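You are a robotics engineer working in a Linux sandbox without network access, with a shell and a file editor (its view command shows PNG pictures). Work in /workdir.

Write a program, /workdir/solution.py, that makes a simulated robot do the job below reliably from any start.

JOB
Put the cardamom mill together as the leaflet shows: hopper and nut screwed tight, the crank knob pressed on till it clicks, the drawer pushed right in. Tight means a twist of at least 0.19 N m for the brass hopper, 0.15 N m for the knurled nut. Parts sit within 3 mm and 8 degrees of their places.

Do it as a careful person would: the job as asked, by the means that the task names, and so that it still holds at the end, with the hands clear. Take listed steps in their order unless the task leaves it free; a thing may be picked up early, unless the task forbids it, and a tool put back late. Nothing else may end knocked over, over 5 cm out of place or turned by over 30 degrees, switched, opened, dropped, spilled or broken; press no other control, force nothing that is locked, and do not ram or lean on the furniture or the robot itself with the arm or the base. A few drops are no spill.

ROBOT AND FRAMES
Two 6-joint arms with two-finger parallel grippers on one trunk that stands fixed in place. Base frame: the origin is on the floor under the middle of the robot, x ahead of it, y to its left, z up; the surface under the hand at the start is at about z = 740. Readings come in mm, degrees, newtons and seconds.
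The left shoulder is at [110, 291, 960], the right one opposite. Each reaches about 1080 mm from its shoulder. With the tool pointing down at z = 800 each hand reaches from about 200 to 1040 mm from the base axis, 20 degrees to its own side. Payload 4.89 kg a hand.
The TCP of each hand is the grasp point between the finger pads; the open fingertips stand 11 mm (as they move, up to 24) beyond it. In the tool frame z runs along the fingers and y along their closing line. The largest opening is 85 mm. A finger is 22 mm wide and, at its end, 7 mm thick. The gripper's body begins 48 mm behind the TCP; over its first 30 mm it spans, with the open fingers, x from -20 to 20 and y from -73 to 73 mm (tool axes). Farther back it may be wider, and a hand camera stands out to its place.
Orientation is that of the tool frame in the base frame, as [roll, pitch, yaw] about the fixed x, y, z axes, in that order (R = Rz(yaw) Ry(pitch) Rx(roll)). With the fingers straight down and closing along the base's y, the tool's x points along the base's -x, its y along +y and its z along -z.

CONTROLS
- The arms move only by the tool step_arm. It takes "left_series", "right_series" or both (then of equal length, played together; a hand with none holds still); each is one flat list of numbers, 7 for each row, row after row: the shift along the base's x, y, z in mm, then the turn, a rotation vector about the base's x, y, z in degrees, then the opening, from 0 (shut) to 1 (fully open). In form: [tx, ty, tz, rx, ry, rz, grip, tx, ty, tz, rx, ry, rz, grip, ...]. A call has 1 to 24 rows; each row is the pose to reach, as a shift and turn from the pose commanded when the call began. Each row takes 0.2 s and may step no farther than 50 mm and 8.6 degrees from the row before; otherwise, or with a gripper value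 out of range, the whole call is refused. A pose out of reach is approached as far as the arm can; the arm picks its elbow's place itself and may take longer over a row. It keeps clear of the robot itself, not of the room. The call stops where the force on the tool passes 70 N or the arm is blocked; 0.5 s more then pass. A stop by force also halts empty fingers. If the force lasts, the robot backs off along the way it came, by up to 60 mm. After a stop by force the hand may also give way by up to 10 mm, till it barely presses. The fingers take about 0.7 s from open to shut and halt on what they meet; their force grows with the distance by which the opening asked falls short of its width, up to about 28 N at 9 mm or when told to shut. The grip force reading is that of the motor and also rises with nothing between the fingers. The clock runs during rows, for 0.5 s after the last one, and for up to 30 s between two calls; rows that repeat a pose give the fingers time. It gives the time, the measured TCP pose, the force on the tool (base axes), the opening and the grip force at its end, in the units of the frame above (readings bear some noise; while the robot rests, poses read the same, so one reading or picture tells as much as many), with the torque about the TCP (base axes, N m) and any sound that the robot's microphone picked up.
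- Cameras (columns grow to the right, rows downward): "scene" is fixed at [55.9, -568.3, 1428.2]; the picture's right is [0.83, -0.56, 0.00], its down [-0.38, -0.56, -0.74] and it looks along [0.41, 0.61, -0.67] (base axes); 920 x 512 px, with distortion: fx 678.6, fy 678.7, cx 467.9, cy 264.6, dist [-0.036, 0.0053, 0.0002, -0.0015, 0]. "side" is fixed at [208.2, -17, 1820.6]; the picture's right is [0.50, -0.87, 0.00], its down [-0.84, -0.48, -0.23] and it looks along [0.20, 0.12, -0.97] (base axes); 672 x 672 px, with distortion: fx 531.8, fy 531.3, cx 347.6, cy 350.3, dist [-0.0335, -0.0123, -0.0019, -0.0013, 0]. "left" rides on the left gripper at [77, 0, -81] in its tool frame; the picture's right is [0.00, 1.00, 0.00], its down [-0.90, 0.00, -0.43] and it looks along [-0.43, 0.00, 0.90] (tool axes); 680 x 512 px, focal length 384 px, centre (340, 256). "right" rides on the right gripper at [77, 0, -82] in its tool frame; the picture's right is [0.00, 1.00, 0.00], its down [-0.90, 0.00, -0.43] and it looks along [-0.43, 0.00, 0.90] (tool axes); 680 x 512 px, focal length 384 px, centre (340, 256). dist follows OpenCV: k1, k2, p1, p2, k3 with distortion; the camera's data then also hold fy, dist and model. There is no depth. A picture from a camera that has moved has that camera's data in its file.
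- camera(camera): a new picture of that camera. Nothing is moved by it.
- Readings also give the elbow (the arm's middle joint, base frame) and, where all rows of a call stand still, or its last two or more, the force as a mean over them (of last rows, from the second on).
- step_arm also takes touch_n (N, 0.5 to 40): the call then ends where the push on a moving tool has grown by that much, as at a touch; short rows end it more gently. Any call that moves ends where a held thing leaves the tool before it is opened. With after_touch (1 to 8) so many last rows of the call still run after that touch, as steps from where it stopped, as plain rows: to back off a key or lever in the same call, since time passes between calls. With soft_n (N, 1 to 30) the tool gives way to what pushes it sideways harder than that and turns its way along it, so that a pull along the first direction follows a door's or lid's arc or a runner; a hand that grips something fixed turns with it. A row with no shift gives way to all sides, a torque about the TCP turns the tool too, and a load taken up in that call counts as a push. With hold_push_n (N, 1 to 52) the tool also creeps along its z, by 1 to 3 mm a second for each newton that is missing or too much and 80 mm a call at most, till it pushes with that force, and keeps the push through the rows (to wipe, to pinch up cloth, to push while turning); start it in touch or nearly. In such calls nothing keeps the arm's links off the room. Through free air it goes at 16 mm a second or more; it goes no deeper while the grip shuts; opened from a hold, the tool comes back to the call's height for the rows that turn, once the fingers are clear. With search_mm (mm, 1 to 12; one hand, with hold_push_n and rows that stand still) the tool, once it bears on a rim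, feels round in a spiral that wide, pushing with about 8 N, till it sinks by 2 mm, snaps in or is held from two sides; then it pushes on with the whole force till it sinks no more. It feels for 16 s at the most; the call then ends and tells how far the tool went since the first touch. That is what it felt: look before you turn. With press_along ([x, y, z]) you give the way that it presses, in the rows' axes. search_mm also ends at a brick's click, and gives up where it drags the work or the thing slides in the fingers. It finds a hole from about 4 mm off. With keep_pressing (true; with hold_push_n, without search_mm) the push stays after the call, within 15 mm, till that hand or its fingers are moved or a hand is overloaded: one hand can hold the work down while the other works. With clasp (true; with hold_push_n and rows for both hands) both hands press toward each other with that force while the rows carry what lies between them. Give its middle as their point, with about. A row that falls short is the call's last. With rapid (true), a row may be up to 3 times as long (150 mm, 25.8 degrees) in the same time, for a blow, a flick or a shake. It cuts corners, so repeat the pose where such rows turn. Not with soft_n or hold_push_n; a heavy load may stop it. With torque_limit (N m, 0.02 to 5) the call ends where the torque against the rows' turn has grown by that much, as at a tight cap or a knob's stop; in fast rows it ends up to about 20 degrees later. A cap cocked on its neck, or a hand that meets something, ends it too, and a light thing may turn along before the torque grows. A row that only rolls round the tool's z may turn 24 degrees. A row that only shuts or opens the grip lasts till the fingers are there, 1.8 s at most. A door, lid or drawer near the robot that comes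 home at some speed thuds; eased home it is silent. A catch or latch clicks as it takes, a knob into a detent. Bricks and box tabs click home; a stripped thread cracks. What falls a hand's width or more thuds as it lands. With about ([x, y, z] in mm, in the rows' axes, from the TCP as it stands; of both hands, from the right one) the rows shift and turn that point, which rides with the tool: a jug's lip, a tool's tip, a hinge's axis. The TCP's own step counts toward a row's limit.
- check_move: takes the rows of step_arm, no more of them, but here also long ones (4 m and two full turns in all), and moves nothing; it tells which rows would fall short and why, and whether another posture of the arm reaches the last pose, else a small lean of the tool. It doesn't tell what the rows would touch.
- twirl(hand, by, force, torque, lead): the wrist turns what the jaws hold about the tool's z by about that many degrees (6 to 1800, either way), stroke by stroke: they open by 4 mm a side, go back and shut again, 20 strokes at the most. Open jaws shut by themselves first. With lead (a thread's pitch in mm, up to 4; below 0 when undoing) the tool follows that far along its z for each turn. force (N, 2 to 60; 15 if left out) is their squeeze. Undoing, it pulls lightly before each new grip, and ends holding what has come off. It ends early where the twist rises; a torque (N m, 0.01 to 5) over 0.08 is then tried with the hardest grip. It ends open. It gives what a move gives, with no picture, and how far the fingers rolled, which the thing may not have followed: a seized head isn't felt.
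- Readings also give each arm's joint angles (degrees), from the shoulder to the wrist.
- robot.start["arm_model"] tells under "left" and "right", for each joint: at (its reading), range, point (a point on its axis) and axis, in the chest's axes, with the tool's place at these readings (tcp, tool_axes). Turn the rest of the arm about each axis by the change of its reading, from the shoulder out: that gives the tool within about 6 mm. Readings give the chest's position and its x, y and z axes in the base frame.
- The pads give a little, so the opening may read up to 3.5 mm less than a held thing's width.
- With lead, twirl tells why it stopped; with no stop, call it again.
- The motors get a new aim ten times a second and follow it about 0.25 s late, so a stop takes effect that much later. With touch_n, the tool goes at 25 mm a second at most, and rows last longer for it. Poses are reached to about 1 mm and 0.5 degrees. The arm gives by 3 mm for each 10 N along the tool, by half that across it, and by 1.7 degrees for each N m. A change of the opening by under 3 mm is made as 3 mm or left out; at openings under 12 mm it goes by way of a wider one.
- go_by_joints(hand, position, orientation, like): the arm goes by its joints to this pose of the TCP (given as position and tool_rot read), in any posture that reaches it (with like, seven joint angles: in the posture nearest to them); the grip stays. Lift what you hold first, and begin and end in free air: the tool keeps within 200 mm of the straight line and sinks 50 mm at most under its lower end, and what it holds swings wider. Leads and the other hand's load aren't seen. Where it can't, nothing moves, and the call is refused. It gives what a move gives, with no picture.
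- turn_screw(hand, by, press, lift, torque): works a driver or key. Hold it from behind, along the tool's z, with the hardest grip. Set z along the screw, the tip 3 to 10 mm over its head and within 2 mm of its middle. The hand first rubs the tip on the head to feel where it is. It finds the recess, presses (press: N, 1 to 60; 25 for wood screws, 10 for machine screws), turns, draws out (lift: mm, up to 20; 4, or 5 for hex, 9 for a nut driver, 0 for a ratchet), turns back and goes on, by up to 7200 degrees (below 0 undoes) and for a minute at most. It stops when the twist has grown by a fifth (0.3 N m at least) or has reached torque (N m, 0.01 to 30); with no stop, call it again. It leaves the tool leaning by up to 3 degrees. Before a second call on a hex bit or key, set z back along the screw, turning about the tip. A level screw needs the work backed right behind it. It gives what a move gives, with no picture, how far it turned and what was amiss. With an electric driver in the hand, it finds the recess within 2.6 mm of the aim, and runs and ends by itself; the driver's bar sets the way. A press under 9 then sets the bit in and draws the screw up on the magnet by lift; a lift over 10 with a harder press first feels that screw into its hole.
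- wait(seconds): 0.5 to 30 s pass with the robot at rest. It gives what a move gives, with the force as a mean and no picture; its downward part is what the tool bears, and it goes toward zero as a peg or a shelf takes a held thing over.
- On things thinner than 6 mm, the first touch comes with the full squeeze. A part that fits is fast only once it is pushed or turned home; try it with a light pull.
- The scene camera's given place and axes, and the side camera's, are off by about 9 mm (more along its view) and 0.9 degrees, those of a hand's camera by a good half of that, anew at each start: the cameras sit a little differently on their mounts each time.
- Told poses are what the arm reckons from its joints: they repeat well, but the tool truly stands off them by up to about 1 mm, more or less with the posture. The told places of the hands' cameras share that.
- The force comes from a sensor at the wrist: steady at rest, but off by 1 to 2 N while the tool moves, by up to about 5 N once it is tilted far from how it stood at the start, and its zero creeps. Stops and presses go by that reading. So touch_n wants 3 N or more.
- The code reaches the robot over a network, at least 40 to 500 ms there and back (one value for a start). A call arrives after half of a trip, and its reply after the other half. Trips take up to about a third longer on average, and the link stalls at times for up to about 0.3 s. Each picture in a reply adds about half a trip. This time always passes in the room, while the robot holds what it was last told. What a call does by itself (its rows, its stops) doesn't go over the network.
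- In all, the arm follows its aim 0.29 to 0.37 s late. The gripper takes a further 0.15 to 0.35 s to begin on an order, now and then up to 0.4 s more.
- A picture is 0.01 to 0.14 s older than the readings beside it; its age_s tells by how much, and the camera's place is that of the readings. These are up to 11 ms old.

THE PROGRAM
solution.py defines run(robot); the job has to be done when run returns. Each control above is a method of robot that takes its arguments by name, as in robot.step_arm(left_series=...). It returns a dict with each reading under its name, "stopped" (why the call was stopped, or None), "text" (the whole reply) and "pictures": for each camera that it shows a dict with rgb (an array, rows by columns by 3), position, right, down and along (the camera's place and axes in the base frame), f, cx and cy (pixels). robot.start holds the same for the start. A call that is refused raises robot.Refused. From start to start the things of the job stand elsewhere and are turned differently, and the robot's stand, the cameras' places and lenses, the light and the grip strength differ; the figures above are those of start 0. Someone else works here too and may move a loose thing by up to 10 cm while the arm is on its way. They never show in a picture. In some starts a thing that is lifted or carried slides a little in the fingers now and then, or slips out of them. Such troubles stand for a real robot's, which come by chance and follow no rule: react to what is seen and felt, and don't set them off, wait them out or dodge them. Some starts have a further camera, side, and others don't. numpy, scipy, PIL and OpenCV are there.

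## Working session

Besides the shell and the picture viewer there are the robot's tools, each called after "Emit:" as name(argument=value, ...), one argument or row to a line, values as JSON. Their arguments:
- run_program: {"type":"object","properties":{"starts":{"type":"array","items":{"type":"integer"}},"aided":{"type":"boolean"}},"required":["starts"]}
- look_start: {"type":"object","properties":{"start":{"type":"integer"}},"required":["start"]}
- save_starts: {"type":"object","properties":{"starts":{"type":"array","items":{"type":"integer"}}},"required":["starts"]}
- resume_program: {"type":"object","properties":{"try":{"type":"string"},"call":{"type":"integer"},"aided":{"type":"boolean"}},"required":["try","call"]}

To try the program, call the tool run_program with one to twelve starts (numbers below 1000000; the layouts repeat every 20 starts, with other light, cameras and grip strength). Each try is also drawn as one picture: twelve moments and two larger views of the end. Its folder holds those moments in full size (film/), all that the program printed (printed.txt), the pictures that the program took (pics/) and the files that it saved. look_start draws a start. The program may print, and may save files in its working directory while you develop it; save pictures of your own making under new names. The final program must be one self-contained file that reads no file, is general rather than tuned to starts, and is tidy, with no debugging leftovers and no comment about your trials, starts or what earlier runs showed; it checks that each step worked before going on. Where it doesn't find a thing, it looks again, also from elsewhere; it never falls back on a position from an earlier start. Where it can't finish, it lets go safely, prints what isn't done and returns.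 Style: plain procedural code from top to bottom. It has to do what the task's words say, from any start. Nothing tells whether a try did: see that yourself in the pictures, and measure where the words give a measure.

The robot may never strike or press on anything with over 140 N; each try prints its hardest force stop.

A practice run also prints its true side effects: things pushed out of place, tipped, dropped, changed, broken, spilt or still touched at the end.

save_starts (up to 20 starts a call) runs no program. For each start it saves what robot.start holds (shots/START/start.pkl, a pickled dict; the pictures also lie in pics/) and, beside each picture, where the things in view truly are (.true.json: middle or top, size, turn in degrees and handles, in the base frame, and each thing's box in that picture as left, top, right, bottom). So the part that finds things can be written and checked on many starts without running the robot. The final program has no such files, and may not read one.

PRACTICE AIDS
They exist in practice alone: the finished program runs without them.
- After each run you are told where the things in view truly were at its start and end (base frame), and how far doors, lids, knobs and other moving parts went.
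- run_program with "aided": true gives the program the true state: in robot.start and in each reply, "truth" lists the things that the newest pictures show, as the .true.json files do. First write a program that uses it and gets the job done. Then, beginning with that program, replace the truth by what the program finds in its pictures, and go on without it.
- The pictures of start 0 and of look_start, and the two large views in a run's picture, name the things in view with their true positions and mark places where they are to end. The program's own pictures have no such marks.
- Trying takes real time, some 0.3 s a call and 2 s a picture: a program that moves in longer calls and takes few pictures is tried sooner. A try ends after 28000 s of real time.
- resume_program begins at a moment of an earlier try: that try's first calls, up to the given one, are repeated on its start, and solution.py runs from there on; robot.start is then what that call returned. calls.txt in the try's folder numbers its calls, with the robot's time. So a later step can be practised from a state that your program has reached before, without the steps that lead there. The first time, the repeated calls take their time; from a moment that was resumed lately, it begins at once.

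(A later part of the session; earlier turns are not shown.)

Emit:
run_program(
  starts=[61,65,66,67,69,70,71,72,74,75,76,77],
)

```text
start 61: the program ran to its end; ended at 946 s after 431 calls; force stops 0; side effects: none; picture: runs/029_start61/film.png
truly, at the start (base frame, mm): mill cabinet middle [484.0, 44.0, 783.0], turned 174.0 degrees; mill shaft middle [515.0, -133.0, 815.0], turned -90.0 degrees; cone burr middle [389.0, -239.0, 763.0], turned -95.0 degrees; ring burr middle [516.0, 254.0, 761.0], turned 93.0 degrees; bearing ring middle [416.0, 233.0, 757.0], turned -91.0 degrees; hopper lid middle [406.0, 314.0, 755.0], turned -22.0 degrees; crank arm middle [304.0, -279.0, 759.0], turned -126.0 degrees; thick washer middle [365.0, -133.0, 760.0], turned -90.0 degrees; mill drawer middle [276.0, 206.0, 767.0], turned 72.0 degrees; brass hopper middle [502.0, 325.0, 779.0], turned 89.0 degrees; knurled nut middle [412.0, -142.0, 757.0], turned -155.0 degrees; crank knob middle [400.0, -284.0, 753.0], turned 180.0 degrees; leaflet middle [718.0, 124.0, 873.0], turned -101.0 degrees; draining board middle [405.0, -175.0, 753.0], turned -90.0 degrees; bamboo board middle [396.0, 281.0, 745.0], turned -91.0 degrees
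truly, at the end (base frame, mm): mill cabinet middle [483.0, 42.0, 783.0], turned 168.0 degrees; mill shaft middle [482.0, 42.0, 861.0], turned -20.0 degrees; cone burr middle [482.0, 42.0, 829.0], turned -88.0 degrees; ring burr middle [483.0, 43.0, 827.0], turned -12.0 degrees; bearing ring middle [482.0, 42.0, 875.0], turned -10.0 degrees; hopper lid middle [482.0, 42.0, 887.0], turned -14.0 degrees; crank arm middle [448.0, 50.0, 911.0], turned 167.0 degrees; thick washer middle [481.0, 43.0, 914.0], turned 19.0 degrees; mill drawer middle [487.0, 57.0, 771.0], turned 168.0 degrees; brass hopper middle [483.0, 42.0, 845.0], turned 140.0 degrees; knurled nut middle [481.0, 43.0, 923.0], turned -8.0 degrees; crank knob middle [413.0, 58.0, 922.0], turned 32.0 degrees
hopper: the hopper isn't where it was
The mill is put together.

start 65: the program did not end by itself; ended at 61 s after 32 calls; force stops 0; side effects: none; picture: runs/029_start65/film.png
truly, at the start (base frame, mm): mill cabinet middle [533.0, -39.0, 783.0], turned -62.0 degrees; mill shaft middle [565.0, -233.0, 815.0], turned -90.0 degrees; cone burr middle [414.0, -383.0, 753.0], turned -131.0 degrees; ring burr middle [662.0, 225.0, 751.0], turned -5.0 degrees; bearing ring middle [467.0, 162.0, 757.0], turned 173.0 degrees; hopper lid middle [347.0, 250.0, 755.0], turned -59.0 degrees; crank arm middle [529.0, -389.0, 758.0], turned 98.0 degrees; thick washer middle [415.0, -233.0, 760.0], turned -90.0 degrees; mill drawer middle [323.0, 117.0, 767.0], turned -96.0 degrees; brass hopper middle [551.0, 332.0, 769.0], turned -49.0 degrees; knurled nut middle [490.0, -233.0, 757.0], turned 90.0 degrees; crank knob middle [474.0, -339.0, 763.0], turned -60.0 degrees; draining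 board middle [455.0, -275.0, 753.0], turned -90.0 degrees; leaflet middle [758.0, -38.0, 873.0], turned -91.0 degrees; bamboo board middle [452.0, 187.0, 745.0], turned -85.0 degrees
truly, at the end (base frame, mm): mill cabinet middle [533.0, -39.0, 783.0], turned -62.0 degrees; mill shaft middle [565.0, -233.0, 815.0], turned -90.0 degrees; cone burr middle [414.0, -383.0, 753.0], turned -131.0 degrees; ring burr middle [662.0, 225.0, 751.0], turned -5.0 degrees; bearing ring middle [467.0, 162.0, 757.0], turned 173.0 degrees; hopper lid middle [347.0, 250.0, 755.0], turned -59.0 degrees; crank arm middle [529.0, -389.0, 758.0], turned 98.0 degrees; thick washer middle [415.0, -233.0, 760.0], turned -90.0 degrees; mill drawer middle [323.0, 117.0, 767.0], turned -96.0 degrees; brass hopper middle [551.0, 332.0, 769.0], turned -49.0 degrees; knurled nut middle [490.0, -233.0, 757.0], turned 90.0 degrees; crank knob middle [474.0, -339.0, 763.0], turned -60.0 degrees; bamboo board middle [452.0, 187.0, 745.0], turned -85.0 degrees

start 66: the program ran to its end; ended at 1277 s after 598 calls; force stops 0; side effects: none; picture: runs/029_start66/film.png
truly, at the start (base frame, mm): mill cabinet middle [604.0, -51.0, 783.0], turned -87.0 degrees; mill shaft middle [615.0, -183.0, 815.0], turned -90.0 degrees; cone burr middle [542.0, -323.0, 753.0], turned -2.0 degrees; ring burr middle [700.0, 323.0, 751.0], turned 135.0 degrees; bearing ring middle [489.0, 204.0, 757.0], turned 82.0 degrees; hopper lid middle [415.0, 342.0, 753.0], turned -53.0 degrees; crank arm middle [477.0, -339.0, 758.0], turned -103.0 degrees; thick washer middle [465.0, -183.0, 760.0], turned -90.0 degrees; mill drawer middle [388.0, 218.0, 767.0], turned 95.0 degrees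; brass hopper middle [569.0, 351.0, 774.0], turned -81.0 degrees; knurled nut middle [512.0, -214.0, 757.0], turned -19.0 degrees; crank knob middle [540.0, -267.0, 767.0], turned 90.0 degrees; bamboo board middle [495.0, 232.0, 745.0], turned -95.0 degrees; draining board middle [505.0, -225.0, 753.0], turned -90.0 degrees; leaflet middle [806.0, -32.0, 873.0], turned -90.0 degrees
truly, at the end (base frame, mm): mill cabinet middle [605.0, -50.0, 783.0], turned -98.0 degrees; mill shaft middle [605.0, -51.0, 861.0], turned -106.0 degrees; cone burr middle [605.0, -51.0, 829.0], turned -100.0 degrees; ring burr middle [605.0, -51.0, 827.0], turned 82.0 degrees; bearing ring middle [605.0, -51.0, 875.0], turned 78.0 degrees; hopper lid middle [605.0, -51.0, 887.0], turned -122.0 degrees; crank arm middle [599.0, -86.0, 911.0], turned -99.0 degrees; thick washer middle [605.0, -52.0, 914.0], turned 111.0 degrees; mill drawer middle [590.0, -48.0, 771.0], turned -98.0 degrees; brass hopper middle [605.0, -50.0, 845.0], turned -45.0 degrees; knurled nut middle [605.0, -53.0, 923.0], turned -96.0 degrees; crank knob middle [594.0, -122.0, 922.0], turned -150.0 degrees
cone burr: the cone burr slipped out
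ring burr: the ring burr slipped out
hopper: the hopper slipped out
drawer: the drawer slipped out
The mill is put together.

start 67: the program ran to its end; ended at 935 s after 433 calls; force stops 0; side effects: none; picture: runs/029_start67/film.png
truly, at the start (base frame, mm): mill cabinet middle [570.0, 8.0, 783.0], turned -117.0 degrees; mill shaft middle [615.0, -183.0, 815.0], turned -90.0 degrees; cone burr middle [639.0, -278.0, 763.0], turned -95.0 degrees; ring burr middle [671.0, 280.0, 751.0], turned 44.0 degrees; bearing ring middle [490.0, 189.0, 757.0], turned -100.0 degrees; hopper lid middle [477.0, 398.0, 745.0], turned 104.0 degrees; crank arm middle [460.0, -344.0, 752.0], turned 10.0 degrees; thick washer middle [465.0, -183.0, 760.0], turned -90.0 degrees; mill drawer middle [364.0, 229.0, 767.0], turned -147.0 degrees; brass hopper middle [590.0, 266.0, 779.0], turned 80.0 degrees; knurled nut middle [556.0, -217.0, 757.0], turned 79.0 degrees; crank knob middle [506.0, -273.0, 763.0], turned -58.0 degrees; draining board middle [505.0, -225.0, 753.0], turned -90.0 degrees; bamboo board middle [479.0, 240.0, 745.0], turned -100.0 degrees; leaflet middle [845.0, -83.0, 873.0], turned -71.0 degrees
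truly, at the end (base frame, mm): mill cabinet middle [571.0, 9.0, 783.0], turned -129.0 degrees; mill shaft middle [571.0, 9.0, 861.0], turned -137.0 degrees; cone burr middle [571.0, 9.0, 829.0], turned 34.0 degrees; ring burr middle [571.0, 9.0, 827.0], turned 53.0 degrees; bearing ring middle [571.0, 10.0, 875.0], turned 48.0 degrees; hopper lid middle [571.0, 10.0, 887.0], turned 132.0 degrees; crank arm middle [549.0, -17.0, 912.0], turned -130.0 degrees; thick washer middle [571.0, 9.0, 914.0], turned 88.0 degrees; mill drawer middle [559.0, 19.0, 771.0], turned -129.0 degrees; brass hopper middle [571.0, 9.0, 845.0], turned 137.0 degrees; knurled nut middle [571.0, 9.0, 923.0], turned -86.0 degrees; crank knob middle [525.0, -45.0, 923.0], turned 30.0 degrees
The mill is put together.

start 69: the program ran to its end; ended at 1039 s after 404 calls; force stops 0; side effects: none; picture: runs/029_start69/film.png
truly, at the start (base frame, mm): mill cabinet middle [598.0, -5.0, 783.0], turned -65.0 degrees; mill shaft middle [615.0, -183.0, 815.0], turned -90.0 degrees; cone burr middle [583.0, -271.0, 763.0], turned -124.0 degrees; ring burr middle [684.0, 266.0, 751.0], turned -90.0 degrees; bearing ring middle [553.0, 176.0, 757.0], turned -69.0 degrees; hopper lid middle [580.0, 378.0, 745.0], turned 93.0 degrees; crank arm middle [503.0, -305.0, 762.0], turned -84.0 degrees; thick washer middle [465.0, -183.0, 760.0], turned -90.0 degrees; mill drawer middle [398.0, 225.0, 767.0], turned 57.0 degrees; brass hopper middle [610.0, 280.0, 779.0], turned 90.0 degrees; knurled nut middle [527.0, -224.0, 757.0], turned 168.0 degrees; crank knob middle [554.0, -339.0, 753.0], turned -90.0 degrees; bamboo board middle [505.0, 235.0, 745.0], turned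 -90.0 degrees; draining board middle [505.0, -225.0, 753.0], turned -90.0 degrees; leaflet middle [855.0, -22.0, 873.0], turned -82.0 degrees
truly, at the end (base frame, mm): mill cabinet middle [600.0, -4.0, 783.0], turned -65.0 degrees; cone burr middle [600.0, -4.0, 829.0], turned 116.0 degrees; ring burr middle [601.0, -4.0, 827.0], turned 116.0 degrees; bearing ring middle [600.0, -3.0, 875.0], turned -64.0 degrees; hopper lid middle [600.0, -3.0, 887.0], turned 84.0 degrees; crank arm middle [614.0, -35.0, 912.0], turned -66.0 degrees; thick washer middle [600.0, -4.0, 914.0], turned 113.0 degrees; mill drawer middle [586.0, -9.0, 771.0], turned -65.0 degrees; brass hopper middle [600.0, -4.0, 845.0], turned 155.0 degrees; knurled nut middle [600.0, -4.0, 923.0], turned 93.0 degrees; crank knob middle [629.0, -68.0, 923.0], turned 88.0 degrees
The mill is put together.

start 70: the program ran to its end; ended at 1085 s after 440 calls; force stops 0; side effects: none; picture: runs/029_start70/film.png
truly, at the start (base frame, mm): mill cabinet middle [515.0, 33.0, 783.0], turned 3.0 degrees; mill shaft middle [531.0, -140.0, 815.0], turned -93.0 degrees; cone burr middle [350.0, -272.0, 758.0], turned -28.0 degrees; ring burr middle [590.0, 362.0, 751.0], turned -83.0 degrees; bearing ring middle [437.0, 219.0, 757.0], turned -20.0 degrees; hopper lid middle [410.0, 453.0, 745.0], turned 29.0 degrees; crank arm middle [560.0, -277.0, 752.0], turned 15.0 degrees; thick washer middle [381.0, -133.0, 760.0], turned -93.0 degrees; mill drawer middle [275.0, 222.0, 767.0], turned -166.0 degrees; brass hopper middle [482.0, 308.0, 779.0], turned -165.0 degrees; knurled nut middle [427.0, -173.0, 757.0], turned 173.0 degrees; crank knob middle [439.0, -331.0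, 753.0], turned 110.0 degrees; leaflet middle [754.0, 69.0, 873.0], turned -83.0 degrees; draining board middle [419.0, -177.0, 753.0], turned -93.0 degrees; bamboo board middle [405.0, 285.0, 745.0], turned -90.0 degrees
truly, at the end (base frame, mm): mill cabinet middle [514.0, 34.0, 783.0], turned -8.0 degrees; mill shaft middle [515.0, 34.0, 861.0], turned 164.0 degrees; cone burr middle [514.0, 35.0, 829.0], turned 53.0 degrees; ring burr middle [514.0, 34.0, 827.0], turned -7.0 degrees; bearing ring middle [514.0, 35.0, 875.0], turned -11.0 degrees; hopper lid middle [514.0, 35.0, 887.0], turned 54.0 degrees; crank arm middle [549.0, 29.0, 911.0], turned -8.0 degrees; thick washer middle [516.0, 34.0, 914.0], turned -150.0 degrees; mill drawer middle [513.0, 19.0, 771.0], turned -8.0 degrees; brass hopper middle [514.0, 34.0, 845.0], turned -132.0 degrees; knurled nut middle [515.0, 34.0, 923.0], turned 131.0 degrees; crank knob middle [585.0, 24.0, 922.0], turned 36.0 degrees
hopper: the hopper isn't where it was
The mill is put together.

start 71: the program ran to its end; ended at 1096 s after 473 calls; force stops 0; side effects: none; picture: runs/029_start71/film.png
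truly, at the start (base frame, mm): mill cabinet middle [475.0, -41.0, 783.0], turned -33.0 degrees; mill shaft middle [515.0, -233.0, 815.0], turned -90.0 degrees; cone burr middle [445.0, -381.0, 753.0], turned 26.0 degrees; ring burr middle [541.0, 166.0, 761.0], turned 41.0 degrees; bearing ring middle [425.0, 137.0, 757.0], turned -90.0 degrees; hopper lid middle [371.0, 356.0, 745.0], turned -14.0 degrees; crank arm middle [379.0, -384.0, 758.0], turned -77.0 degrees; thick washer middle [365.0, -233.0, 760.0], turned -90.0 degrees; mill drawer middle [304.0, 182.0, 767.0], turned 28.0 degrees; brass hopper middle [481.0, 320.0, 769.0], turned 161.0 degrees; knurled nut middle [440.0, -233.0, 757.0], turned 90.0 degrees; crank knob middle [440.0, -317.0, 767.0], turned 90.0 degrees; bamboo board middle [405.0, 185.0, 745.0], turned -90.0 degrees; leaflet middle [709.0, 23.0, 873.0], turned -96.0 degrees; draining board middle [405.0, -275.0, 753.0], turned -90.0 degrees
truly, at the end (base frame, mm): mill cabinet middle [476.0, -40.0, 783.0], turned -44.0 degrees; mill shaft middle [477.0, -41.0, 861.0], turned 128.0 degrees; cone burr middle [476.0, -41.0, 829.0], turned -43.0 degrees; ring burr middle [476.0, -40.0, 827.0], turned -46.0 degrees; bearing ring middle [477.0, -41.0, 875.0], turned -41.0 degrees; hopper lid middle [476.0, -41.0, 887.0], turned -24.0 degrees; crank arm middle [501.0, -66.0, 911.0], turned -44.0 degrees; thick washer middle [476.0, -42.0, 914.0], turned 177.0 degrees; mill drawer middle [466.0, -52.0, 771.0], turned -44.0 degrees; brass hopper middle [476.0, -40.0, 845.0], turned 178.0 degrees; knurled nut middle [477.0, -42.0, 923.0], turned 25.0 degrees; crank knob middle [527.0, -91.0, 922.0], turned -76.0 degrees
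drawer: the cabinet isn't where it was
The mill is put together.

start 72: the program did not end by itself; ended at 53 s after 32 calls; force stops 0; side effects: none; picture: runs/029_start72/film.png
truly, at the start (base frame, mm): mill cabinet middle [725.0, 7.0, 783.0], turned 173.0 degrees; mill shaft middle [715.0, -183.0, 815.0], turned -90.0 degrees; cone burr middle [485.0, -324.0, 753.0], turned 164.0 degrees; ring burr middle [718.0, 175.0, 761.0], turned 76.0 degrees; bearing ring middle [623.0, 186.0, 757.0], turned -90.0 degrees; hopper lid middle [621.0, 348.0, 751.0], turned -92.0 degrees; crank arm middle [772.0, -327.0, 752.0], turned 2.0 degrees; thick washer middle [565.0, -183.0, 760.0], turned -90.0 degrees; mill drawer middle [503.0, 168.0, 767.0], turned -4.0 degrees; brass hopper middle [708.0, 279.0, 779.0], turned 90.0 degrees; knurled nut middle [605.0, -259.0, 757.0], turned 9.0 degrees; crank knob middle [611.0, -338.0, 753.0], turned -154.0 degrees; draining board middle [605.0, -225.0, 753.0], turned -90.0 degrees; bamboo board middle [603.0, 234.0, 745.0], turned -90.0 degrees; leaflet middle [955.0, 6.0, 873.0], turned -100.0 degrees
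truly, at the end (base frame, mm): mill cabinet middle [725.0, 7.0, 783.0], turned 173.0 degrees; mill shaft middle [715.0, -183.0, 815.0], turned -90.0 degrees; cone burr middle [485.0, -324.0, 753.0], turned 164.0 degrees; ring burr middle [718.0, 175.0, 761.0], turned 76.0 degrees; bearing ring middle [623.0, 186.0, 757.0], turned -90.0 degrees; hopper lid middle [621.0, 348.0, 751.0], turned -92.0 degrees; crank arm middle [772.0, -327.0, 752.0], turned 2.0 degrees; thick washer middle [565.0, -183.0, 760.0], turned -90.0 degrees; mill drawer middle [503.0, 168.0, 767.0], turned -4.0 degrees; brass hopper middle [708.0, 279.0, 779.0], turned 90.0 degrees; knurled nut middle [605.0, -259.0, 757.0], turned 9.0 degrees; crank knob middle [611.0, -338.0, 753.0], turned -154.0 degrees; bamboo board middle [603.0, 234.0, 745.0], turned -90.0 degrees

start 74: the program ran to its end; ended at 1336 s after 838 calls; force stops 0; side effects: none; picture: runs/029_start74/film.png
truly, at the start (base frame, mm): mill cabinet middle [511.0, 4.0, 783.0], turned -84.0 degrees; mill shaft middle [565.0, -183.0, 815.0], turned -90.0 degrees; cone burr middle [489.0, -344.0, 751.0], turned 169.0 degrees; ring burr middle [622.0, 329.0, 756.0], turned -138.0 degrees; bearing ring middle [339.0, 138.0, 757.0], turned -154.0 degrees; hopper lid middle [417.0, 407.0, 745.0], turned 69.0 degrees; crank arm middle [407.0, -328.0, 752.0], turned 175.0 degrees; thick washer middle [415.0, -183.0, 760.0], turned -90.0 degrees; mill drawer middle [477.0, 178.0, 767.0], turned 15.0 degrees; brass hopper middle [513.0, 293.0, 779.0], turned 135.0 degrees; knurled nut middle [490.0, -183.0, 757.0], turned 90.0 degrees; crank knob middle [490.0, -267.0, 767.0], turned 90.0 degrees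; leaflet middle [739.0, -55.0, 873.0], turned -89.0 degrees; bamboo board middle [456.0, 224.0, 745.0], turned -87.0 degrees; draining board middle [455.0, -225.0, 753.0], turned -90.0 degrees
truly, at the end (base frame, mm): mill cabinet middle [511.0, 4.0, 783.0], turned -84.0 degrees; mill shaft middle [511.0, 4.0, 861.0], turned -87.0 degrees; cone burr middle [571.0, -347.0, 752.0], turned 114.0 degrees; ring burr middle [622.0, 329.0, 756.0], turned -138.0 degrees; bearing ring middle [339.0, 138.0, 757.0], turned -154.0 degrees; hopper lid middle [417.0, 407.0, 745.0], turned 69.0 degrees; crank arm middle [407.0, -328.0, 752.0], turned 175.0 degrees; thick washer middle [415.0, -183.0, 760.0], turned -90.0 degrees; mill drawer middle [477.0, 178.0, 767.0], turned 15.0 degrees; brass hopper middle [513.0, 293.0, 779.0], turned 135.0 degrees; knurled nut middle [490.0, -183.0, 757.0], turned 90.0 degrees; crank knob middle [490.0, -267.0, 767.0], turned 90.0 degrees
cone burr: the cone burr slipped out
cone burr: the cone burr won't lie so that it can be mounted
cone burr: the cone burr won't lie so that it can be mounted
cone burr: the cone burr won't lie so that it can be mounted
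cone burr: the cone burr won't lie so that it can be mounted
cone burr: the cone burr won't lie so that it can be mounted
cone burr: the cone burr won't lie so that it can be mounted
cone burr: the cone burr won't lie so that it can be mounted
cone burr: the cone burr won't lie so that it can be mounted
cone burr: the cone burr won't lie so that it can be mounted
Not done: cone burr, ring burr, hopper, bearing ring, lid, crank, washer, nut, knob, crank's direction, drawer

start 75: the program ran to its end; ended at 1150 s after 531 calls; force stops 0; side effects: none; picture: runs/029_start75/film.png
truly, at the start (base frame, mm): mill cabinet middle [504.0, 84.0, 783.0], turned -129.0 degrees; mill shaft middle [568.0, -92.0, 815.0], turned -89.0 degrees; cone burr middle [598.0, -201.0, 763.0], turned 90.0 degrees; ring burr middle [549.0, 340.0, 761.0], turned 73.0 degrees; bearing ring middle [397.0, 265.0, 757.0], turned 92.0 degrees; hopper lid middle [466.0, 436.0, 753.0], turned -151.0 degrees; crank arm middle [349.0, -177.0, 770.0], turned 102.0 degrees; thick washer middle [418.0, -95.0, 760.0], turned -89.0 degrees; mill drawer middle [320.0, 420.0, 767.0], turned -145.0 degrees; brass hopper middle [566.0, 476.0, 769.0], turned 144.0 degrees; knurled nut middle [493.0, -94.0, 757.0], turned 91.0 degrees; crank knob middle [495.0, -178.0, 767.0], turned 91.0 degrees; bamboo board middle [455.0, 335.0, 745.0], turned -90.0 degrees; draining board middle [459.0, -136.0, 753.0], turned -89.0 degrees; leaflet middle [798.0, 63.0, 873.0], turned -97.0 degrees
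truly, at the end (base frame, mm): mill cabinet middle [506.0, 81.0, 783.0], turned -138.0 degrees; mill shaft middle [505.0, 80.0, 861.0], turned 35.0 degrees; ring burr middle [506.0, 81.0, 827.0], turned -137.0 degrees; bearing ring middle [505.0, 80.0, 875.0], turned 45.0 degrees; hopper lid middle [505.0, 80.0, 887.0], turned -150.0 degrees; crank arm middle [479.0, 57.0, 911.0], turned -138.0 degrees; thick washer middle [504.0, 79.0, 914.0], turned 60.0 degrees; mill drawer middle [495.0, 93.0, 771.0], turned -137.0 degrees; brass hopper middle [506.0, 81.0, 845.0], turned 168.0 degrees; knurled nut middle [504.0, 79.0, 923.0], turned -83.0 degrees; crank knob middle [452.0, 33.0, 922.0], turned 156.0 degrees
ring burr: the ring burr isn't on its seat
hopper: the hopper slipped out
The mill is put together.

start 76: the program did not end by itself; ended at 56 s after 32 calls; force stops 0; side effects: none; picture: runs/029_start76/film.png
truly, at the start (base frame, mm): mill cabinet middle [538.0, -111.0, 783.0], turned -54.0 degrees; mill shaft middle [565.0, -283.0, 815.0], turned -90.0 degrees; cone burr middle [379.0, -441.0, 753.0], turned 129.0 degrees; ring burr middle [589.0, 101.0, 761.0], turned 156.0 degrees; bearing ring middle [475.0, 87.0, 757.0], turned -90.0 degrees; hopper lid middle [353.0, 212.0, 755.0], turned 2.0 degrees; crank arm middle [573.0, -426.0, 758.0], turned 164.0 degrees; thick washer middle [415.0, -283.0, 760.0], turned -90.0 degrees; mill drawer middle [351.0, 74.0, 767.0], turned 69.0 degrees; brass hopper middle [539.0, 241.0, 777.0], turned -18.0 degrees; knurled nut middle [492.0, -268.0, 757.0], turned -97.0 degrees; crank knob middle [418.0, -387.0, 763.0], turned -121.0 degrees; leaflet middle [801.0, -167.0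, 873.0], turned -82.0 degrees; bamboo board middle [455.0, 135.0, 745.0], turned -90.0 degrees; draining board middle [455.0, -325.0, 753.0], turned -90.0 degrees
truly, at the end (base frame, mm): mill cabinet middle [538.0, -111.0, 783.0], turned -54.0 degrees; mill shaft middle [565.0, -283.0, 815.0], turned -90.0 degrees; cone burr middle [379.0, -441.0, 753.0], turned 129.0 degrees; ring burr middle [589.0, 101.0, 761.0], turned 156.0 degrees; bearing ring middle [475.0, 87.0, 757.0], turned -90.0 degrees; hopper lid middle [353.0, 212.0, 755.0], turned 2.0 degrees; crank arm middle [573.0, -426.0, 758.0], turned 164.0 degrees; thick washer middle [415.0, -283.0, 760.0], turned -90.0 degrees; mill drawer middle [351.0, 74.0, 767.0], turned 69.0 degrees; brass hopper middle [539.0, 241.0, 777.0], turned -18.0 degrees; knurled nut middle [492.0, -268.0, 757.0], turned -97.0 degrees; crank knob middle [418.0, -387.0, 763.0], turned -121.0 degrees; bamboo board middle [455.0, 135.0, 745.0], turned -90.0 degrees

start 77: the program ran to its end; ended at 959 s after 430 calls; force stops 0; side effects: none; picture: runs/029_start77/film.png
truly, at the start (base frame, mm): mill cabinet middle [488.0, -53.0, 783.0], turned -104.0 degrees; mill shaft middle [505.0, -245.0, 815.0], turned -91.0 degrees; cone burr middle [578.0, -332.0, 753.0], turned -116.0 degrees; ring burr middle [566.0, 147.0, 757.0], turned -97.0 degrees; bearing ring middle [425.0, 137.0, 757.0], turned -90.0 degrees; hopper lid middle [414.0, 300.0, 751.0], turned -60.0 degrees; crank arm middle [486.0, -413.0, 752.0], turned -21.0 degrees; thick washer middle [355.0, -242.0, 760.0], turned -91.0 degrees; mill drawer middle [280.0, 189.0, 767.0], turned 47.0 degrees; brass hopper middle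 [515.0, 311.0, 774.0], turned 164.0 degrees; knurled nut middle [403.0, -272.0, 757.0], turned -162.0 degrees; crank knob middle [364.0, -338.0, 763.0], turned -20.0 degrees; leaflet middle [754.0, -78.0, 873.0], turned -81.0 degrees; bamboo board middle [405.0, 185.0, 745.0], turned -90.0 degrees; draining board middle [394.0, -285.0, 753.0], turned -91.0 degrees
truly, at the end (base frame, mm): mill cabinet middle [488.0, -53.0, 783.0], turned -111.0 degrees; mill shaft middle [487.0, -54.0, 861.0], turned 61.0 degrees; cone burr middle [488.0, -53.0, 829.0], turned 65.0 degrees; ring burr middle [488.0, -53.0, 827.0], turned -110.0 degrees; bearing ring middle [488.0, -54.0, 875.0], turned -112.0 degrees; hopper lid middle [488.0, -53.0, 887.0], turned -177.0 degrees; crank arm middle [475.0, -86.0, 911.0], turned -112.0 degrees; thick washer middle [488.0, -55.0, 914.0], turned 102.0 degrees; mill drawer middle [474.0, -47.0, 771.0], turned -111.0 degrees; brass hopper middle [488.0, -53.0, 845.0], turned -172.0 degrees; knurled nut middle [487.0, -55.0, 923.0], turned 38.0 degrees; crank knob middle [461.0, -120.0, 922.0], turned -138.0 degrees
knob: the left arm can't get there
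The mill is put together.
```

```bash
cd /workdir; for s in 65 72 76; do echo == $s; cat runs/029_start$s/printed.txt | tail -5; tail -4 runs/029_start$s/log.txt | cut -c1-200; tail -2 runs/029_start$s/calls.txt | cut -c1-200; done; dmesg 2>/dev/null | tail -5; free -m; python3 sumlog.py runs/029_start74 | cut -c1-260 | head -50
```

```text
== 65
[0 v0 c0] == survey cpu 0
[31 v6 c9] cal right [ 80.58  -0.62 -83.67] fingers [-0.15  0.32 -0.81] 0.97
[60 v12 c17] cal left [ 74.58   0.78 -78.91] fingers [0.05 0.06 0.07] 0.95
31 60.3 s step_arm
32 60.5 s camera
== 72
[0 v0 c0] == survey cpu 0
[27 v6 c9] cal right [ 79.15   2.32 -79.8 ] fingers [ 0.5  -0.71  0.71] 0.97
[52 v12 c17] cal left [ 77.51   4.05 -87.64] fingers [-0.16  0.02 -0.15] 0.96
31 52.5 s step_arm
32 52.5 s camera
== 76
[28 v6 c9] cal right [ 78.22   1.64 -94.86] fingers [ 0.3  -0.62  1.76] 0.95
[55 v12 c17] cal left [ 84.52  -1.4  -91.65] fingers [0.06 0.23 0.23] 0.97
[55 v12 c17] search draining board [ 454.32 -325.99  737.74] yaw -90.0 tilt [-0.15 -0.06] 0.59 [0.29 0.2  0.18 0.15 0.13] [ 0.16 -0.26  0.13]
[55 v12 c17] search bamboo board [454.46 134.98 737.13] yaw 90.0 tilt [-0.15  0.32] 0.55 [0.27 0.18 0.17 0.17] [ 0.17 -0.28  0.05]
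31 55.2 s step_arm
32 55.4 s camera
               total        used        free      shared  buff/cache   available
Mem:            3984         359        3184          13         667        3624
Swap:              0           0           0
##### runs/029_start74 [1332 v146 c515] TRO

  <survey 0> 
  56 v12 cabinet: 
  99 v14 shaft: c.65 R c.69 h.59/.60 z56.5 far0.1(.61) 
  144 v20 cone: c.65 R(stage) c.64 
  184 v23 cone: c.58 R c.60 {step_arm stopped in row 4 (right hand): the held thing left the tool; the commanded pose is now the measured one []} 
   !!! 207 v26 cone burr the cone burr slipped out 
  <survey 211> 
  261 v38 cone: c.63 R(stage) c.60 
  299 v41 cone: c.69 R(stage) c.68 
  326 v44 cone: c.71 R(stage) c.66 
  355 v47 cone: c.68 R(stage) c.64 
   !!! 384 v50 cone burr the cone burr won't lie so that it can be mounted 
  388 v50 cone: c.68 R(stage) c.67 
  418 v53 cone: c.70 R(stage) c.68 
  446 v56 cone: c.67 R(stage) c.63 
  473 v59 cone: c.69 R(stage) c.66 
   !!! 501 v62 cone burr the cone burr won't lie so that it can be mounted 
  505 v62 cone: c.67 R(stage) c.64 
  536 v65 cone: c.70 R(stage) c.64 
  564 v68 cone: c.66 R(stage) c.60 
  592 v71 cone: c.71 R(stage) c.64 
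   !!! 620 v74 cone burr the cone burr won't lie so that it can be mounted 
  624 v74 cone: c.68 R(stage) c.64 
  654 v77 cone: c.70 R(stage) c.65 
  683 v80 cone: c.70 R(stage) c.66 
  711 v83 cone: c.69 R(stage) c.66 
   !!! 739 v86 cone burr the cone burr won't lie so that it can be mounted 
  743 v86 cone: c.68 R(stage) c.66 
  773 v89 cone: c.67 R(stage) c.65 
  801 v92 cone: c.71 R(stage) c.64 
  829 v95 cone: c.65 R(stage) c.67 
   !!! 857 v98 cone burr the cone burr won't lie so that it can be mounted 
  861 v98 cone: c.69 R(stage) c.65 
  891 v101 cone: c.68 R(stage) c.65 
  919 v104 cone: c.70 R(stage) c.65 
  947 v107 cone: c.68 R(stage) c.65 
   !!! 976 v110 cone burr the cone burr won't lie so that it can be mounted 
  980 v110 cone: c.68 R(stage) c.65 
  1010 v113 cone: c.68 R(stage) c.65 
  1039 v116 cone: c.64 R(stage) c.65 
  1068 v119 cone: c.68 R(stage) c.64 
   !!! 1096 v122 cone burr the cone burr won't lie so that it can be mounted 
  1100 v122 cone: c.69 R(stage) c.65 
  1130 v125 cone: c.69 R(stage) c.65 
  1159 v128 cone: c.67 R(stage) c.65 
  1186 v131 cone: c.68 R(stage) c.63 
   !!! 1214 v134 cone burr the cone burr won't lie so that it can be mounted 
  1218 v134 cone: c.70 R(stage) c.66 
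```

```bash
cd /workdir && grep -n "close\|route\|gripped" runs/029_start74/log.txt | sed -n 5,45p | cut -c1-220; cat t5.py
```

```text
40:[157 v22 c39] close cone burr [ 489.13 -330.81  752.94] yaw 0.4 tilt [ -3.71 -56.21] 0.65 unlike 1.0
41:[157 v22 c39] route cone burr right False pick [ 486.66 -368.3   765.23   40.44   -2.67  125.64] place [ 506.41 -355.47  774.69   30.     51.96   -7.12] 0.6
42:[163 v23 c41] close cone burr [ 489.09 -330.89  753.  ] yaw 0.9 tilt [ -3.59 -56.27] 0.64 unlike 0.9
43:[168 v23 c43] gripped cone burr 20.0 off [-0.52 -0.3  -0.02] F [ 4.3 -1.9  0.6]
45:[193 v25 c52] close cone burr [ 490.63 -346.9   739.25] yaw -83.0 tilt [-0.02  0.08] 0.58 unlike 1.1
46:[193 v25 c52] route cone burr right True pick [ 490.62 -346.84  778.36   -0.08   -0.02   -7.45] place [510.62   4.08 854.44   0.    -0.    10.04] 0.0
47:[199 v26 c54] close cone burr [ 490.7  -346.86  739.51] yaw -82.7 tilt [-0.18 -0.09] 0.60 unlike 1.1
48:[204 v26 c56] gripped cone burr 20.0 off [-0.11  0.05  0.52] F [ 1.  -0.7  1.2]
67:[278 v40 c78] close cone burr [ 502.06 -323.13  752.7 ] yaw 123.6 tilt [55.76 10.67] 0.63 unlike 0.9
68:[278 v40 c78] route cone burr right False pick [ 501.09 -323.32  774.34    0.41   -2.14   16.06] place [ 556.62 -346.    775.46   -0.     -1.      7.06] 0.6
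69:[282 v41 c80] close cone burr [ 502.07 -323.18  752.65] yaw 122.9 tilt [55.78 10.59] 0.60 unlike 1.0
70:[287 v41 c82] gripped cone burr 26.4 off [ 0.21 -0.01 -0.52] F [ 0.1 -0.3  0.6]
72:[305 v43 c90] close cone burr [ 556.84 -346.29  752.46] yaw 113.7 tilt [56.76  0.22] 0.69 unlike 1.1
73:[305 v43 c90] route cone burr right False pick [ 555.97 -346.29  771.15    0.01   -2.14    7.4 ] place [ 556.67 -346.    772.5     0.     -1.      7.06] 0.0
74:[310 v44 c92] close cone burr [ 556.85 -346.37  752.29] yaw 112.2 tilt [56.76  0.03] 0.68 unlike 1.1
75:[315 v44 c94] gripped cone burr 26.4 off [-0.41 -0.08  0.1 ] F [ 0.6 -0.7  0.1]
77:[333 v46 c102] close cone burr [ 557.43 -346.9   752.54] yaw 91.5 tilt [56.79 -0.16] 0.71 unlike 1.1
78:[333 v46 c102] route cone burr right False pick [ 556.5  -346.89  771.23   -0.01   -2.35    7.08] place [ 556.67 -346.    772.49   -0.     -1.      7.06] 0.0
79:[338 v47 c104] close cone burr [ 557.45 -346.8   752.53] yaw 91.3 tilt [56.79 -0.4 ] 0.66 unlike 1.1
80:[343 v47 c106] gripped cone burr 26.4 off [-0.41  0.21 -0.37] F [-0.3 -0.1  1.4]
82:[362 v49 c114] close cone burr [ 557.42 -346.19  752.97] yaw 91.5 tilt [56.79 -0.07] 0.68 unlike 1.1
83:[362 v49 c114] route cone burr right False pick [ 556.48 -346.19  771.65   -0.     -2.38    7.1 ] place [ 556.67 -346.    772.49   -0.     -1.      7.06] 0.0
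84:[367 v50 c116] close cone burr [ 557.43 -346.34  752.99] yaw 91.3 tilt [56.79 -0.14] 0.64 unlike 1.1
85:[372 v50 c118] gripped cone burr 26.4 off [-0.5  -0.11  0.09] F [ 0.6 -1.1  0.4]
88:[396 v52 c127] close cone burr [ 557.22 -346.12  753.1 ] yaw 92.3 tilt [56.79  0.5 ] 0.68 unlike 1.1
89:[396 v52 c127] route cone burr right False pick [ 556.29 -346.13  771.79    0.02   -2.35    7.68] place [ 556.67 -346.    772.5    -0.     -1.      7.06] 0.0
90:[401 v53 c129] close cone burr [ 557.27 -346.1   752.86] yaw 92.2 tilt [56.78  0.36] 0.67 unlike 1.1
91:[406 v53 c131] gripped cone burr 26.4 off [-0.52 -0.83  0.17] F [ 0.1 -1.2  0.4]
93:[424 v55 c139] close cone burr [ 557.7  -346.92  752.51] yaw 92.5 tilt [56.77  0.89] 0.70 unlike 1.1
94:[424 v55 c139] route cone burr right False pick [ 556.79 -346.94  771.2     0.04   -2.27    8.16] place [ 556.67 -346.    772.49    0.     -1.      7.06] 0.0
95:[429 v56 c141] close cone burr [ 557.71 -346.99  752.44] yaw 92.3 tilt [56.77  0.73] 0.68 unlike 1.1
96:[434 v56 c143] gripped cone burr 26.4 off [ 0.21 -0.31 -0.08] F [ 1.  -0.3  0.5]
98:[452 v58 c151] close cone burr [ 557.94 -346.58  752.94] yaw 92.1 tilt [56.78  0.33] 0.67 unlike 1.1
99:[452 v58 c151] route cone burr right False pick [ 557.04 -346.59  771.63    0.01   -2.25    7.54] place [ 556.67 -346.    772.5    -0.     -1.      7.06] 0.0
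100:[457 v59 c153] close cone burr [ 557.97 -346.63  752.87] yaw 91.8 tilt [56.78  0.2 ] 0.63 unlike 1.1
101:[462 v59 c155] gripped cone burr 26.4 off [ 0.34 -0.08 -0.56] F [-0.2 -0.6  0.3]
103:[480 v61 c163] close cone burr [ 557.6  -346.64  752.61] yaw 91.9 tilt [56.78  0.34] 0.69 unlike 1.1
104:[480 v61 c163] route cone burr right False pick [ 556.68 -346.64  771.3     0.01   -2.3     7.56] place [ 556.67 -346.    772.49   -0.     -1.      7.06] 0.0
105:[485 v62 c165] close cone burr [ 557.63 -346.53  752.64] yaw 91.8 tilt [56.8   0.08] 0.66 unlike 1.1
106:[489 v62 c167] gripped cone burr 26.4 off [0.1  0.18 0.52] F [ 0.2 -0.5  0.2]
109:[514 v64 c176] close cone burr [ 557.56 -345.17  752.56] yaw 92.0 tilt [56.77  0.29] 0.67 unlike 1.1
from dev import *
import sys
QUIET[0]=1
for i in map(int,sys.argv[1:]):
    t0=time.time();places.clear();V=views(glob.glob(f'runs/02[45]_start{100+i}')[0]);T=truth(i)
    for h in HANDS: calibrate(h,[v for v in V if v['hand']==h])
    layer=edge_layers(V);out=f'{i}:'
    for n in LOOKS:
        if n in HOLDS and 'leaflet' not in places: find_leaflet(room_points(V))
        p=search(n,V,layer,(740,) if n in FURNITURE else (740,750,758))
        if n=='shaft':
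            S=places['draining board']@SOCKET;out+=f" shaftcol {colour(n,S,seeing(V,S,SHAPES[n]))}"
        if p is None: out+=f' NO {n}';continue
        places[n]=p
        t=T.get(NAMES[n])
        if t:
            d=apply(places[n],SHAPES[n]['middle'])-t['centre'];e=abs(tilt(places[n])-t['tilt']);y=wrap(heading(places[n][:3,0])-t['yaw'],{'drawer':360,'crank':360,'cabinet':360}.get(n,180))
            if norm(d)>2.5 or e>8 or (abs(y)>5 and n in('drawer','crank','ring burr',*FURNITURE)): out+=f' [{n} {d.round(1)} t{e:.0f} y{y:.0f}]'
    print(out,'%.0fs'%(time.time()-t0),flush=True)
    pickle.dump((dict(places),SHAPES.get('leaflet'),state['mount'],state['grey']),open(f'places{i}.pkl','wb'))
```

```bash
cd /workdir && python3 sumlog.py runs/029_start{61,66,67,69,70,71,75,77} | cut -c1-300
```

```text
##### runs/029_start61 [940 v98 c244] inspe

  <survey 0> 
  56 v12 cabinet: 
  99 v14 shaft: c.64 R c.58 h.54/.54 z56.9 far0.9(.59) 
  137 v20 cone: c.56 R c.58 h.43/.45 z101.4 far0.9(.60) 
  185 v26 ring: c.69 L c.85 h.73/.73 z76.9 far0.3(.61) 
  239 v32 hopper: c.17 
   !!! 247 v34 hopper the hopper isn't where it was 
  <survey 251> 
  299 v46 hopper: c.72 L c.77 h.74/.75 z82.7 far1.1(.74) 
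  408 v52 bearing: c.74 L c.74 h.70/.72 z128.8 far1.1(.69) 
  449 v58 lid: c.79 L c.77 h.76/.77 z142.9 far1.1(.83) 
  488 v64 crank: c.67 R c.64 h.59/.68 z159.9 far1.7(.66) 
  532 v70 washer: c.72 R c.66 h.63/.63 z174.1 far0.9(.61) 
  569 v76 nut: c.62 R c.59 h.61/.62 z181.6 far-0.0(.58) 
  790 v83 knob: c.66 R c.77 h.76/.81 z166.6 {step_arm None ['heard: snap']} far0.1(.79) 
  857 v89 crank: off82.4 [-60.39 -72.11] off0.9 [ 0.57 -1.13] 
  879 v92 drawer: c.71 L c.79 h.69/.69 y-51.96 far0.3(.64)
##### runs/029_start66 [1272 v147 c340] ins

  <survey 0> 
  51 v12 cabinet: 
  70 v14 shaft: c.60 R c.67 h.72/.72 z55.3 far0.1(.57) 
  120 v20 cone: c.55 R c.58 {step_arm stopped in row 6 (right hand): the held thing left the tool; the commanded pose is now the measured one []} 
   !!! 146 v23 cone burr the cone burr slipped out 
  <survey 150> 
  202 v35 cone: c.59 R c.66 h.52/.52 z101.4 far0.5(.64) 
  259 v41 ring: c.67 L c.74 {step_arm stopped in row 5 (left hand): the held thing left the tool; the commanded pose is now the measured one []} 
   !!! 283 v44 ring burr the ring burr slipped out 
  <survey 290> 
  343 v56 ring: c.65 L c.73 h.66/.66 z77.7 far0.2(.70) 
  400 v62 hopper: c.80 L c.78 {step_arm stopped in row 4 (left hand): the held thing left the tool; the commanded pose is now the measured one []} 
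   !!! 424 v65 hopper the hopper slipped out 
  <survey 428> 
  480 v77 hopper: c.78 L c.79 h.70/.71 z83.1 far1.0(.72) 
  592 v83 bearing: c.76 L c.75 h.68/.68 z128.6 far1.3(.67) 
  637 v89 lid: c.77 L c.79 h.70/.71 z142.8 far1.6(.79) 
  681 v95 crank: c.62 R c.75 h.70/.73 z159.7 far0.6(.65) 
  729 v101 washer: c.71 R c.69 h.73/.73 z172.7 far1.0(.66) 
  768 v107 nut: c.62 R c.71 h.51/.69 z180.9 far-0.3(.61) 
  987 v114 knob: c.78 R c.93 h.67/.67 z166.8 {step_arm None ['heard: snap']} far1.2(.71) 
  1043 v120 crank: off179.1 [-142.24 -1.1 ] off3.7 [ 1.45 -4.59] off1.0 [ 1.91 -1.21] 
  1101 v126 drawer: c.60 R c.67 {step_arm stopped in row 5 (right hand): the held thing left the tool; the commanded pose is now the measured one []} 
   !!! 1128 v129 drawer the drawer slipped out 
  <survey 1139> 
  1193 v141 drawer: c.61 R c.67 h.64/.64 y-51.89 far0.5(.50)
##### runs/029_start67 [930 v87 c256] inspe

  <survey 0> 
  51 v12 cabinet: 
  68 v14 shaft: c.64 R c.71 h.79/.79 z56.0 far0.2(.69) 
  130 v20 cone: c.62 R c.62 h.56/.58 z101.4 far0.2(.61) 
  179 v26 ring: c.74 L c.80 h.76/.76 z85.8 >84.1 >84.0 z88.1 >87.5 z86.7 >86.7 z85.9 >85.8 z86.1 >85.9 z85.8 >77.5 far0.2(.70) 
  260 v32 hopper: c.74 L c.73 h.70/.70 z82.5 far1.1(.70) 
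  364 v38 bearing: c.71 L c.69 h.69/.69 z128.2 far1.2(.64) 
  411 v44 lid: c.82 L c.80 h.71/.71 z142.6 far0.7(.82) 
  456 v50 crank: c.72 R c.74 h.75/.79 z160.8 far1.6(.68) 
  499 v56 washer: c.71 R c.72 h.69/.72 z174.0 far1.5(.69) 
  536 v62 nut: c.65 R c.66 h.59/.61 z181.6 far-0.2(.65) 
  756 v69 knob: c.77 R c.88 h.77/.82 z168.1 {step_arm None ['heard: snap']} far0.7(.74) 
  820 v75 crank: off148.7 [-132.85 -38.21] off1.5 [-0.49 -1.86] off0.9 [ 1.45 -1.16] 
  872 v81 drawer: c.66 L c.71 h.73/.73 y-52.21 far0.4(.65)
##### runs/029_start69 [1033 v84 c234] insp

  <survey 0> 
  66 v12 cabinet: 
  112 v14 shaft: c.66 R c.75 h.72/.72 z57.6 far-0.3(.64) 
  170 v20 cone: c.66 R c.67 h.63/.63 z101.6 far0.3(.60) 
  226 v26 ring: c.68 L c.79 h.72/.72 z77.2 far0.2(.69) 
  297 v32 hopper: c.76 L c.75 h.69/.69 z84.3 far1.0(.68) 
  410 v38 bearing: c.78 L c.76 h.69/.69 z128.4 far0.8(.65) 
  460 v44 lid: c.76 L c.78 h.71/.72 z143.2 far1.7(.77) 
  508 v50 crank: c.72 R c.76 h.74/.79 z161.5 far1.6(.68) 
  563 v56 washer: c.73 R c.73 h.72/.72 z173.6 far0.8(.65) 
  608 v62 nut: c.66 R c.68 h.63/.65 z182.6 far0.8(.66) 
  849 v69 knob: c.84 R c.87 h.76/.83 z167.9 {step_arm None ['heard: snap']} far1.1(.73) 
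  921 v75 crank: off-156.1 [-135.9 29.17] off1.1 [-0.38 -1.31] 
  954 v78 drawer: c.63 L c.60 h.74/.75 y-51.82 far0.6(.59)
##### runs/029_start70 [1078 v99 c248] insp

  <survey 0> 
  60 v12 cabinet: 
  83 v14 shaft: c.68 R c.69 h.65/.65 z57.4 far0.4(.63) 
  135 v20 cone: c.68 R c.71 h.72/.72 z76.4 far0.4(.70) 
  199 v26 ring: c.69 L c.70 h.61/.63 z77.1 far-0.1(.76) 
  263 v32 hopper: c.80 L c.12 
   !!! 278 v35 hopper the hopper isn't where it was 
  <survey 283> 
  342 v47 hopper: c.77 L c.77 h.72/.72 z82.8 far0.7(.74) 
  461 v53 bearing: c.72 L c.70 h.70/.70 z128.3 far1.0(.67) 
  516 v59 lid: c.82 L c.83 h.76/.77 z142.9 far1.0(.87) 
  564 v65 crank: c.71 R c.74 h.67/.68 z161.7 far2.5(.73) 
  615 v71 washer: c.73 R c.73 h.74/.75 z174.6 far2.0(.68) 
  659 v77 nut: c.66 R c.66 h.65/.66 z182.5 far1.2(.60) 
  904 v84 knob: c.82 R c.84 h.81/.84 z181.5 >166.2 {step_arm stopped in row 8 (left hand): the force on the tool changed by as much as was asked; the commanded pose now lies on the row's line, as f} far0.2(.77) 
  974 v90 crank: off-88.9 [-68.64 72.34] off0.2 [-0.48 -0.23] 
  1001 v93 drawer: c.70 R c.69 h.71/.71 y-54.61 far0.3(.54)
##### runs/029_start71 [1091 v100 c279] ins

  <survey 0> 
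  60 v12 cabinet: 
  110 v14 shaft: c.49 R c.61 h.61/.61 z55.7 far0.8(.47) 
  155 v20 cone: c.54 R c.54 h.43/.47 z158.1 >158.1 z158.0 >158.0 z158.4 >158.2 z158.1 >158.1 z158.2 >158.2 z158.2 >158.1 z158.2 >158.2 z102.4 far0.6(.53) 
  242 v26 ring: c.57 L c.62 h.53/.56 z77.8 far0.4(.75) 
  298 v32 hopper: c.70 L c.64 h.57/.57 z82.8 far0.7(.62) 
  407 v38 bearing: c.61 L c.61 h.55/.55 z128.5 far0.9(.60) 
  453 v44 lid: c.77 L c.76 h.64/.64 z143.5 far1.3(.73) 
  497 v50 crank: c.63 R c.76 h.74/.74 z160.3 far0.6(.55) 
  546 v56 washer: c.66 R c.60 h.55/.54 z174.1 far0.5(.62) 
  585 v62 nut: c.63 R c.66 h.62/.65 z181.3 far0.4(.57) 
  817 v69 knob: c.77 R c.87 h.57/.69 z167.9 {step_arm None ['heard: snap']} far0.4(.69) 
  879 v75 crank: off-114.4 [-99.98 65.97] off0.6 [ 1.57 -0.8 ] 
  906 v78 drawer: c.61 R c.58 h.71/.72 cab0.37 
   !!! 937 v82 drawer the cabinet isn't where it was 
  <survey 959> 
  1014 v94 drawer: c.50 L c.54 h.66/.67 y-52.7 far0.6(.46)
##### runs/029_start75 [1144 v105 c326] ins

  <survey 0> 
  52 v12 cabinet: 
  70 v14 shaft: c.65 L c.55 h.64/.65 z56.9 far0.3(.63) 
  120 v20 cone: c.55 R c.62 h.54/.55 z102.0 far1.1(.59) 
  174 v26 ring: c.68 L c.79 h.68/.68 z86.5 >85.8 z87.6 >87.4 z86.4 >86.0 z86.2 >86.2 z86.3 >85.9 z85.1 >85.2 z86.7 >86.3 z86.2 >86.1 z88.9 >88.7 z88.3 >88.3 z88.3 >88.3 z88.4 >88.2 z88.4 >88.4 z88.2 >88.0 z88.1 >88.1 far10.2(.69) 
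   !!! 315 v32 ring burr the ring burr isn't on its seat 
  320 v32 ring: c.68 L c.67 h.73/.73 z77.5 far0.2(.68) 
  370 v38 hopper: c.67 L c.68 {step_arm stopped in row 4 (left hand): the held thing left the tool; the commanded pose is now the measured one []} 
   !!! 393 v41 hopper the hopper slipped out 
  <survey 398> 
  450 v53 hopper: c.73 L c.67 h.64/.64 z83.1 far0.8(.69) 
  564 v59 bearing: c.59 L c.66 h.61/.61 z129.0 far1.0(.60) 
  609 v65 lid: c.74 L c.70 h.71/.72 z143.2 far0.8(.82) 
  652 v71 crank: c.61 R c.74 h.76/.76 z161.9 far1.4(.65) 
  696 v77 washer: c.72 R c.66 h.75/.75 z174.0 far1.5(.64) 
  734 v83 nut: c.65 R c.60 h.43/.63 z182.3 far1.0(.57) 
  956 v90 knob: c.84 R c.89 h.63/.71 z183.3 >169.9 {step_arm None ['heard: snap']} far0.2(.72) 
  1023 v96 crank: off131.8 [-118.51 -54.26] off-0.8 [0.44 0.96] 
  1050 v99 drawer: c.64 R c.61 h.63/.65 y-65.3 y-85.7 y-83.37 y-52.29 far1.4(.59)
##### runs/029_start77 [954 v89 c249] inspe

  <survey 0> 
  57 v12 cabinet: 
  104 v14 shaft: c.60 R c.66 h.70/.70 z56.9 far0.1(.66) 
  142 v20 cone: c.62 R c.57 h.58/.59 z101.5 far0.0(.69) 
  187 v26 ring: c.68 L c.72 h.55/.60 z77.9 far0.3(.75) 
  241 v32 hopper: c.69 L c.74 h.70/.70 z82.7 far0.4(.70) 
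  346 v38 bearing: c.70 L c.71 h.62/.63 z128.1 far0.3(.67) 
  390 v44 lid: c.76 L c.79 h.70/.70 z142.7 far0.6(.73) 
  438 v50 crank: c.72 R c.75 h.60/.61 z160.6 far1.3(.68) 
  483 v56 washer: c.65 R c.68 h.71/.71 z173.4 far1.1(.75) 
  520 v62 nut: c.64 R c.65 h.66/.67 z182.3 far0.2(.62) 
  749 v69 knob: {check left hand would fall short: row 22 (row 22: the arm would meet the other arm; short by 15.0 mm and 0.0 degrees; no clear pos} 
   !!! 756 v69 knob the left arm can't get there 
  756 v69 knob: c.79 L c.83 h.69/.76 cab0.41 z184.0 >183.6 z182.6 >169.0 {step_arm None ['heard: snap']} far3.8(.53) far-0.0(.80) 
  826 v77 crank: off170.6 [-141.44 -11.77] off3.4 [ 0.75 -4.24] off0.2 [ 1. -0.19] 
  891 v83 drawer: c.66 R c.68 h.73/.73 y-52.27 far0.4(.65)
```

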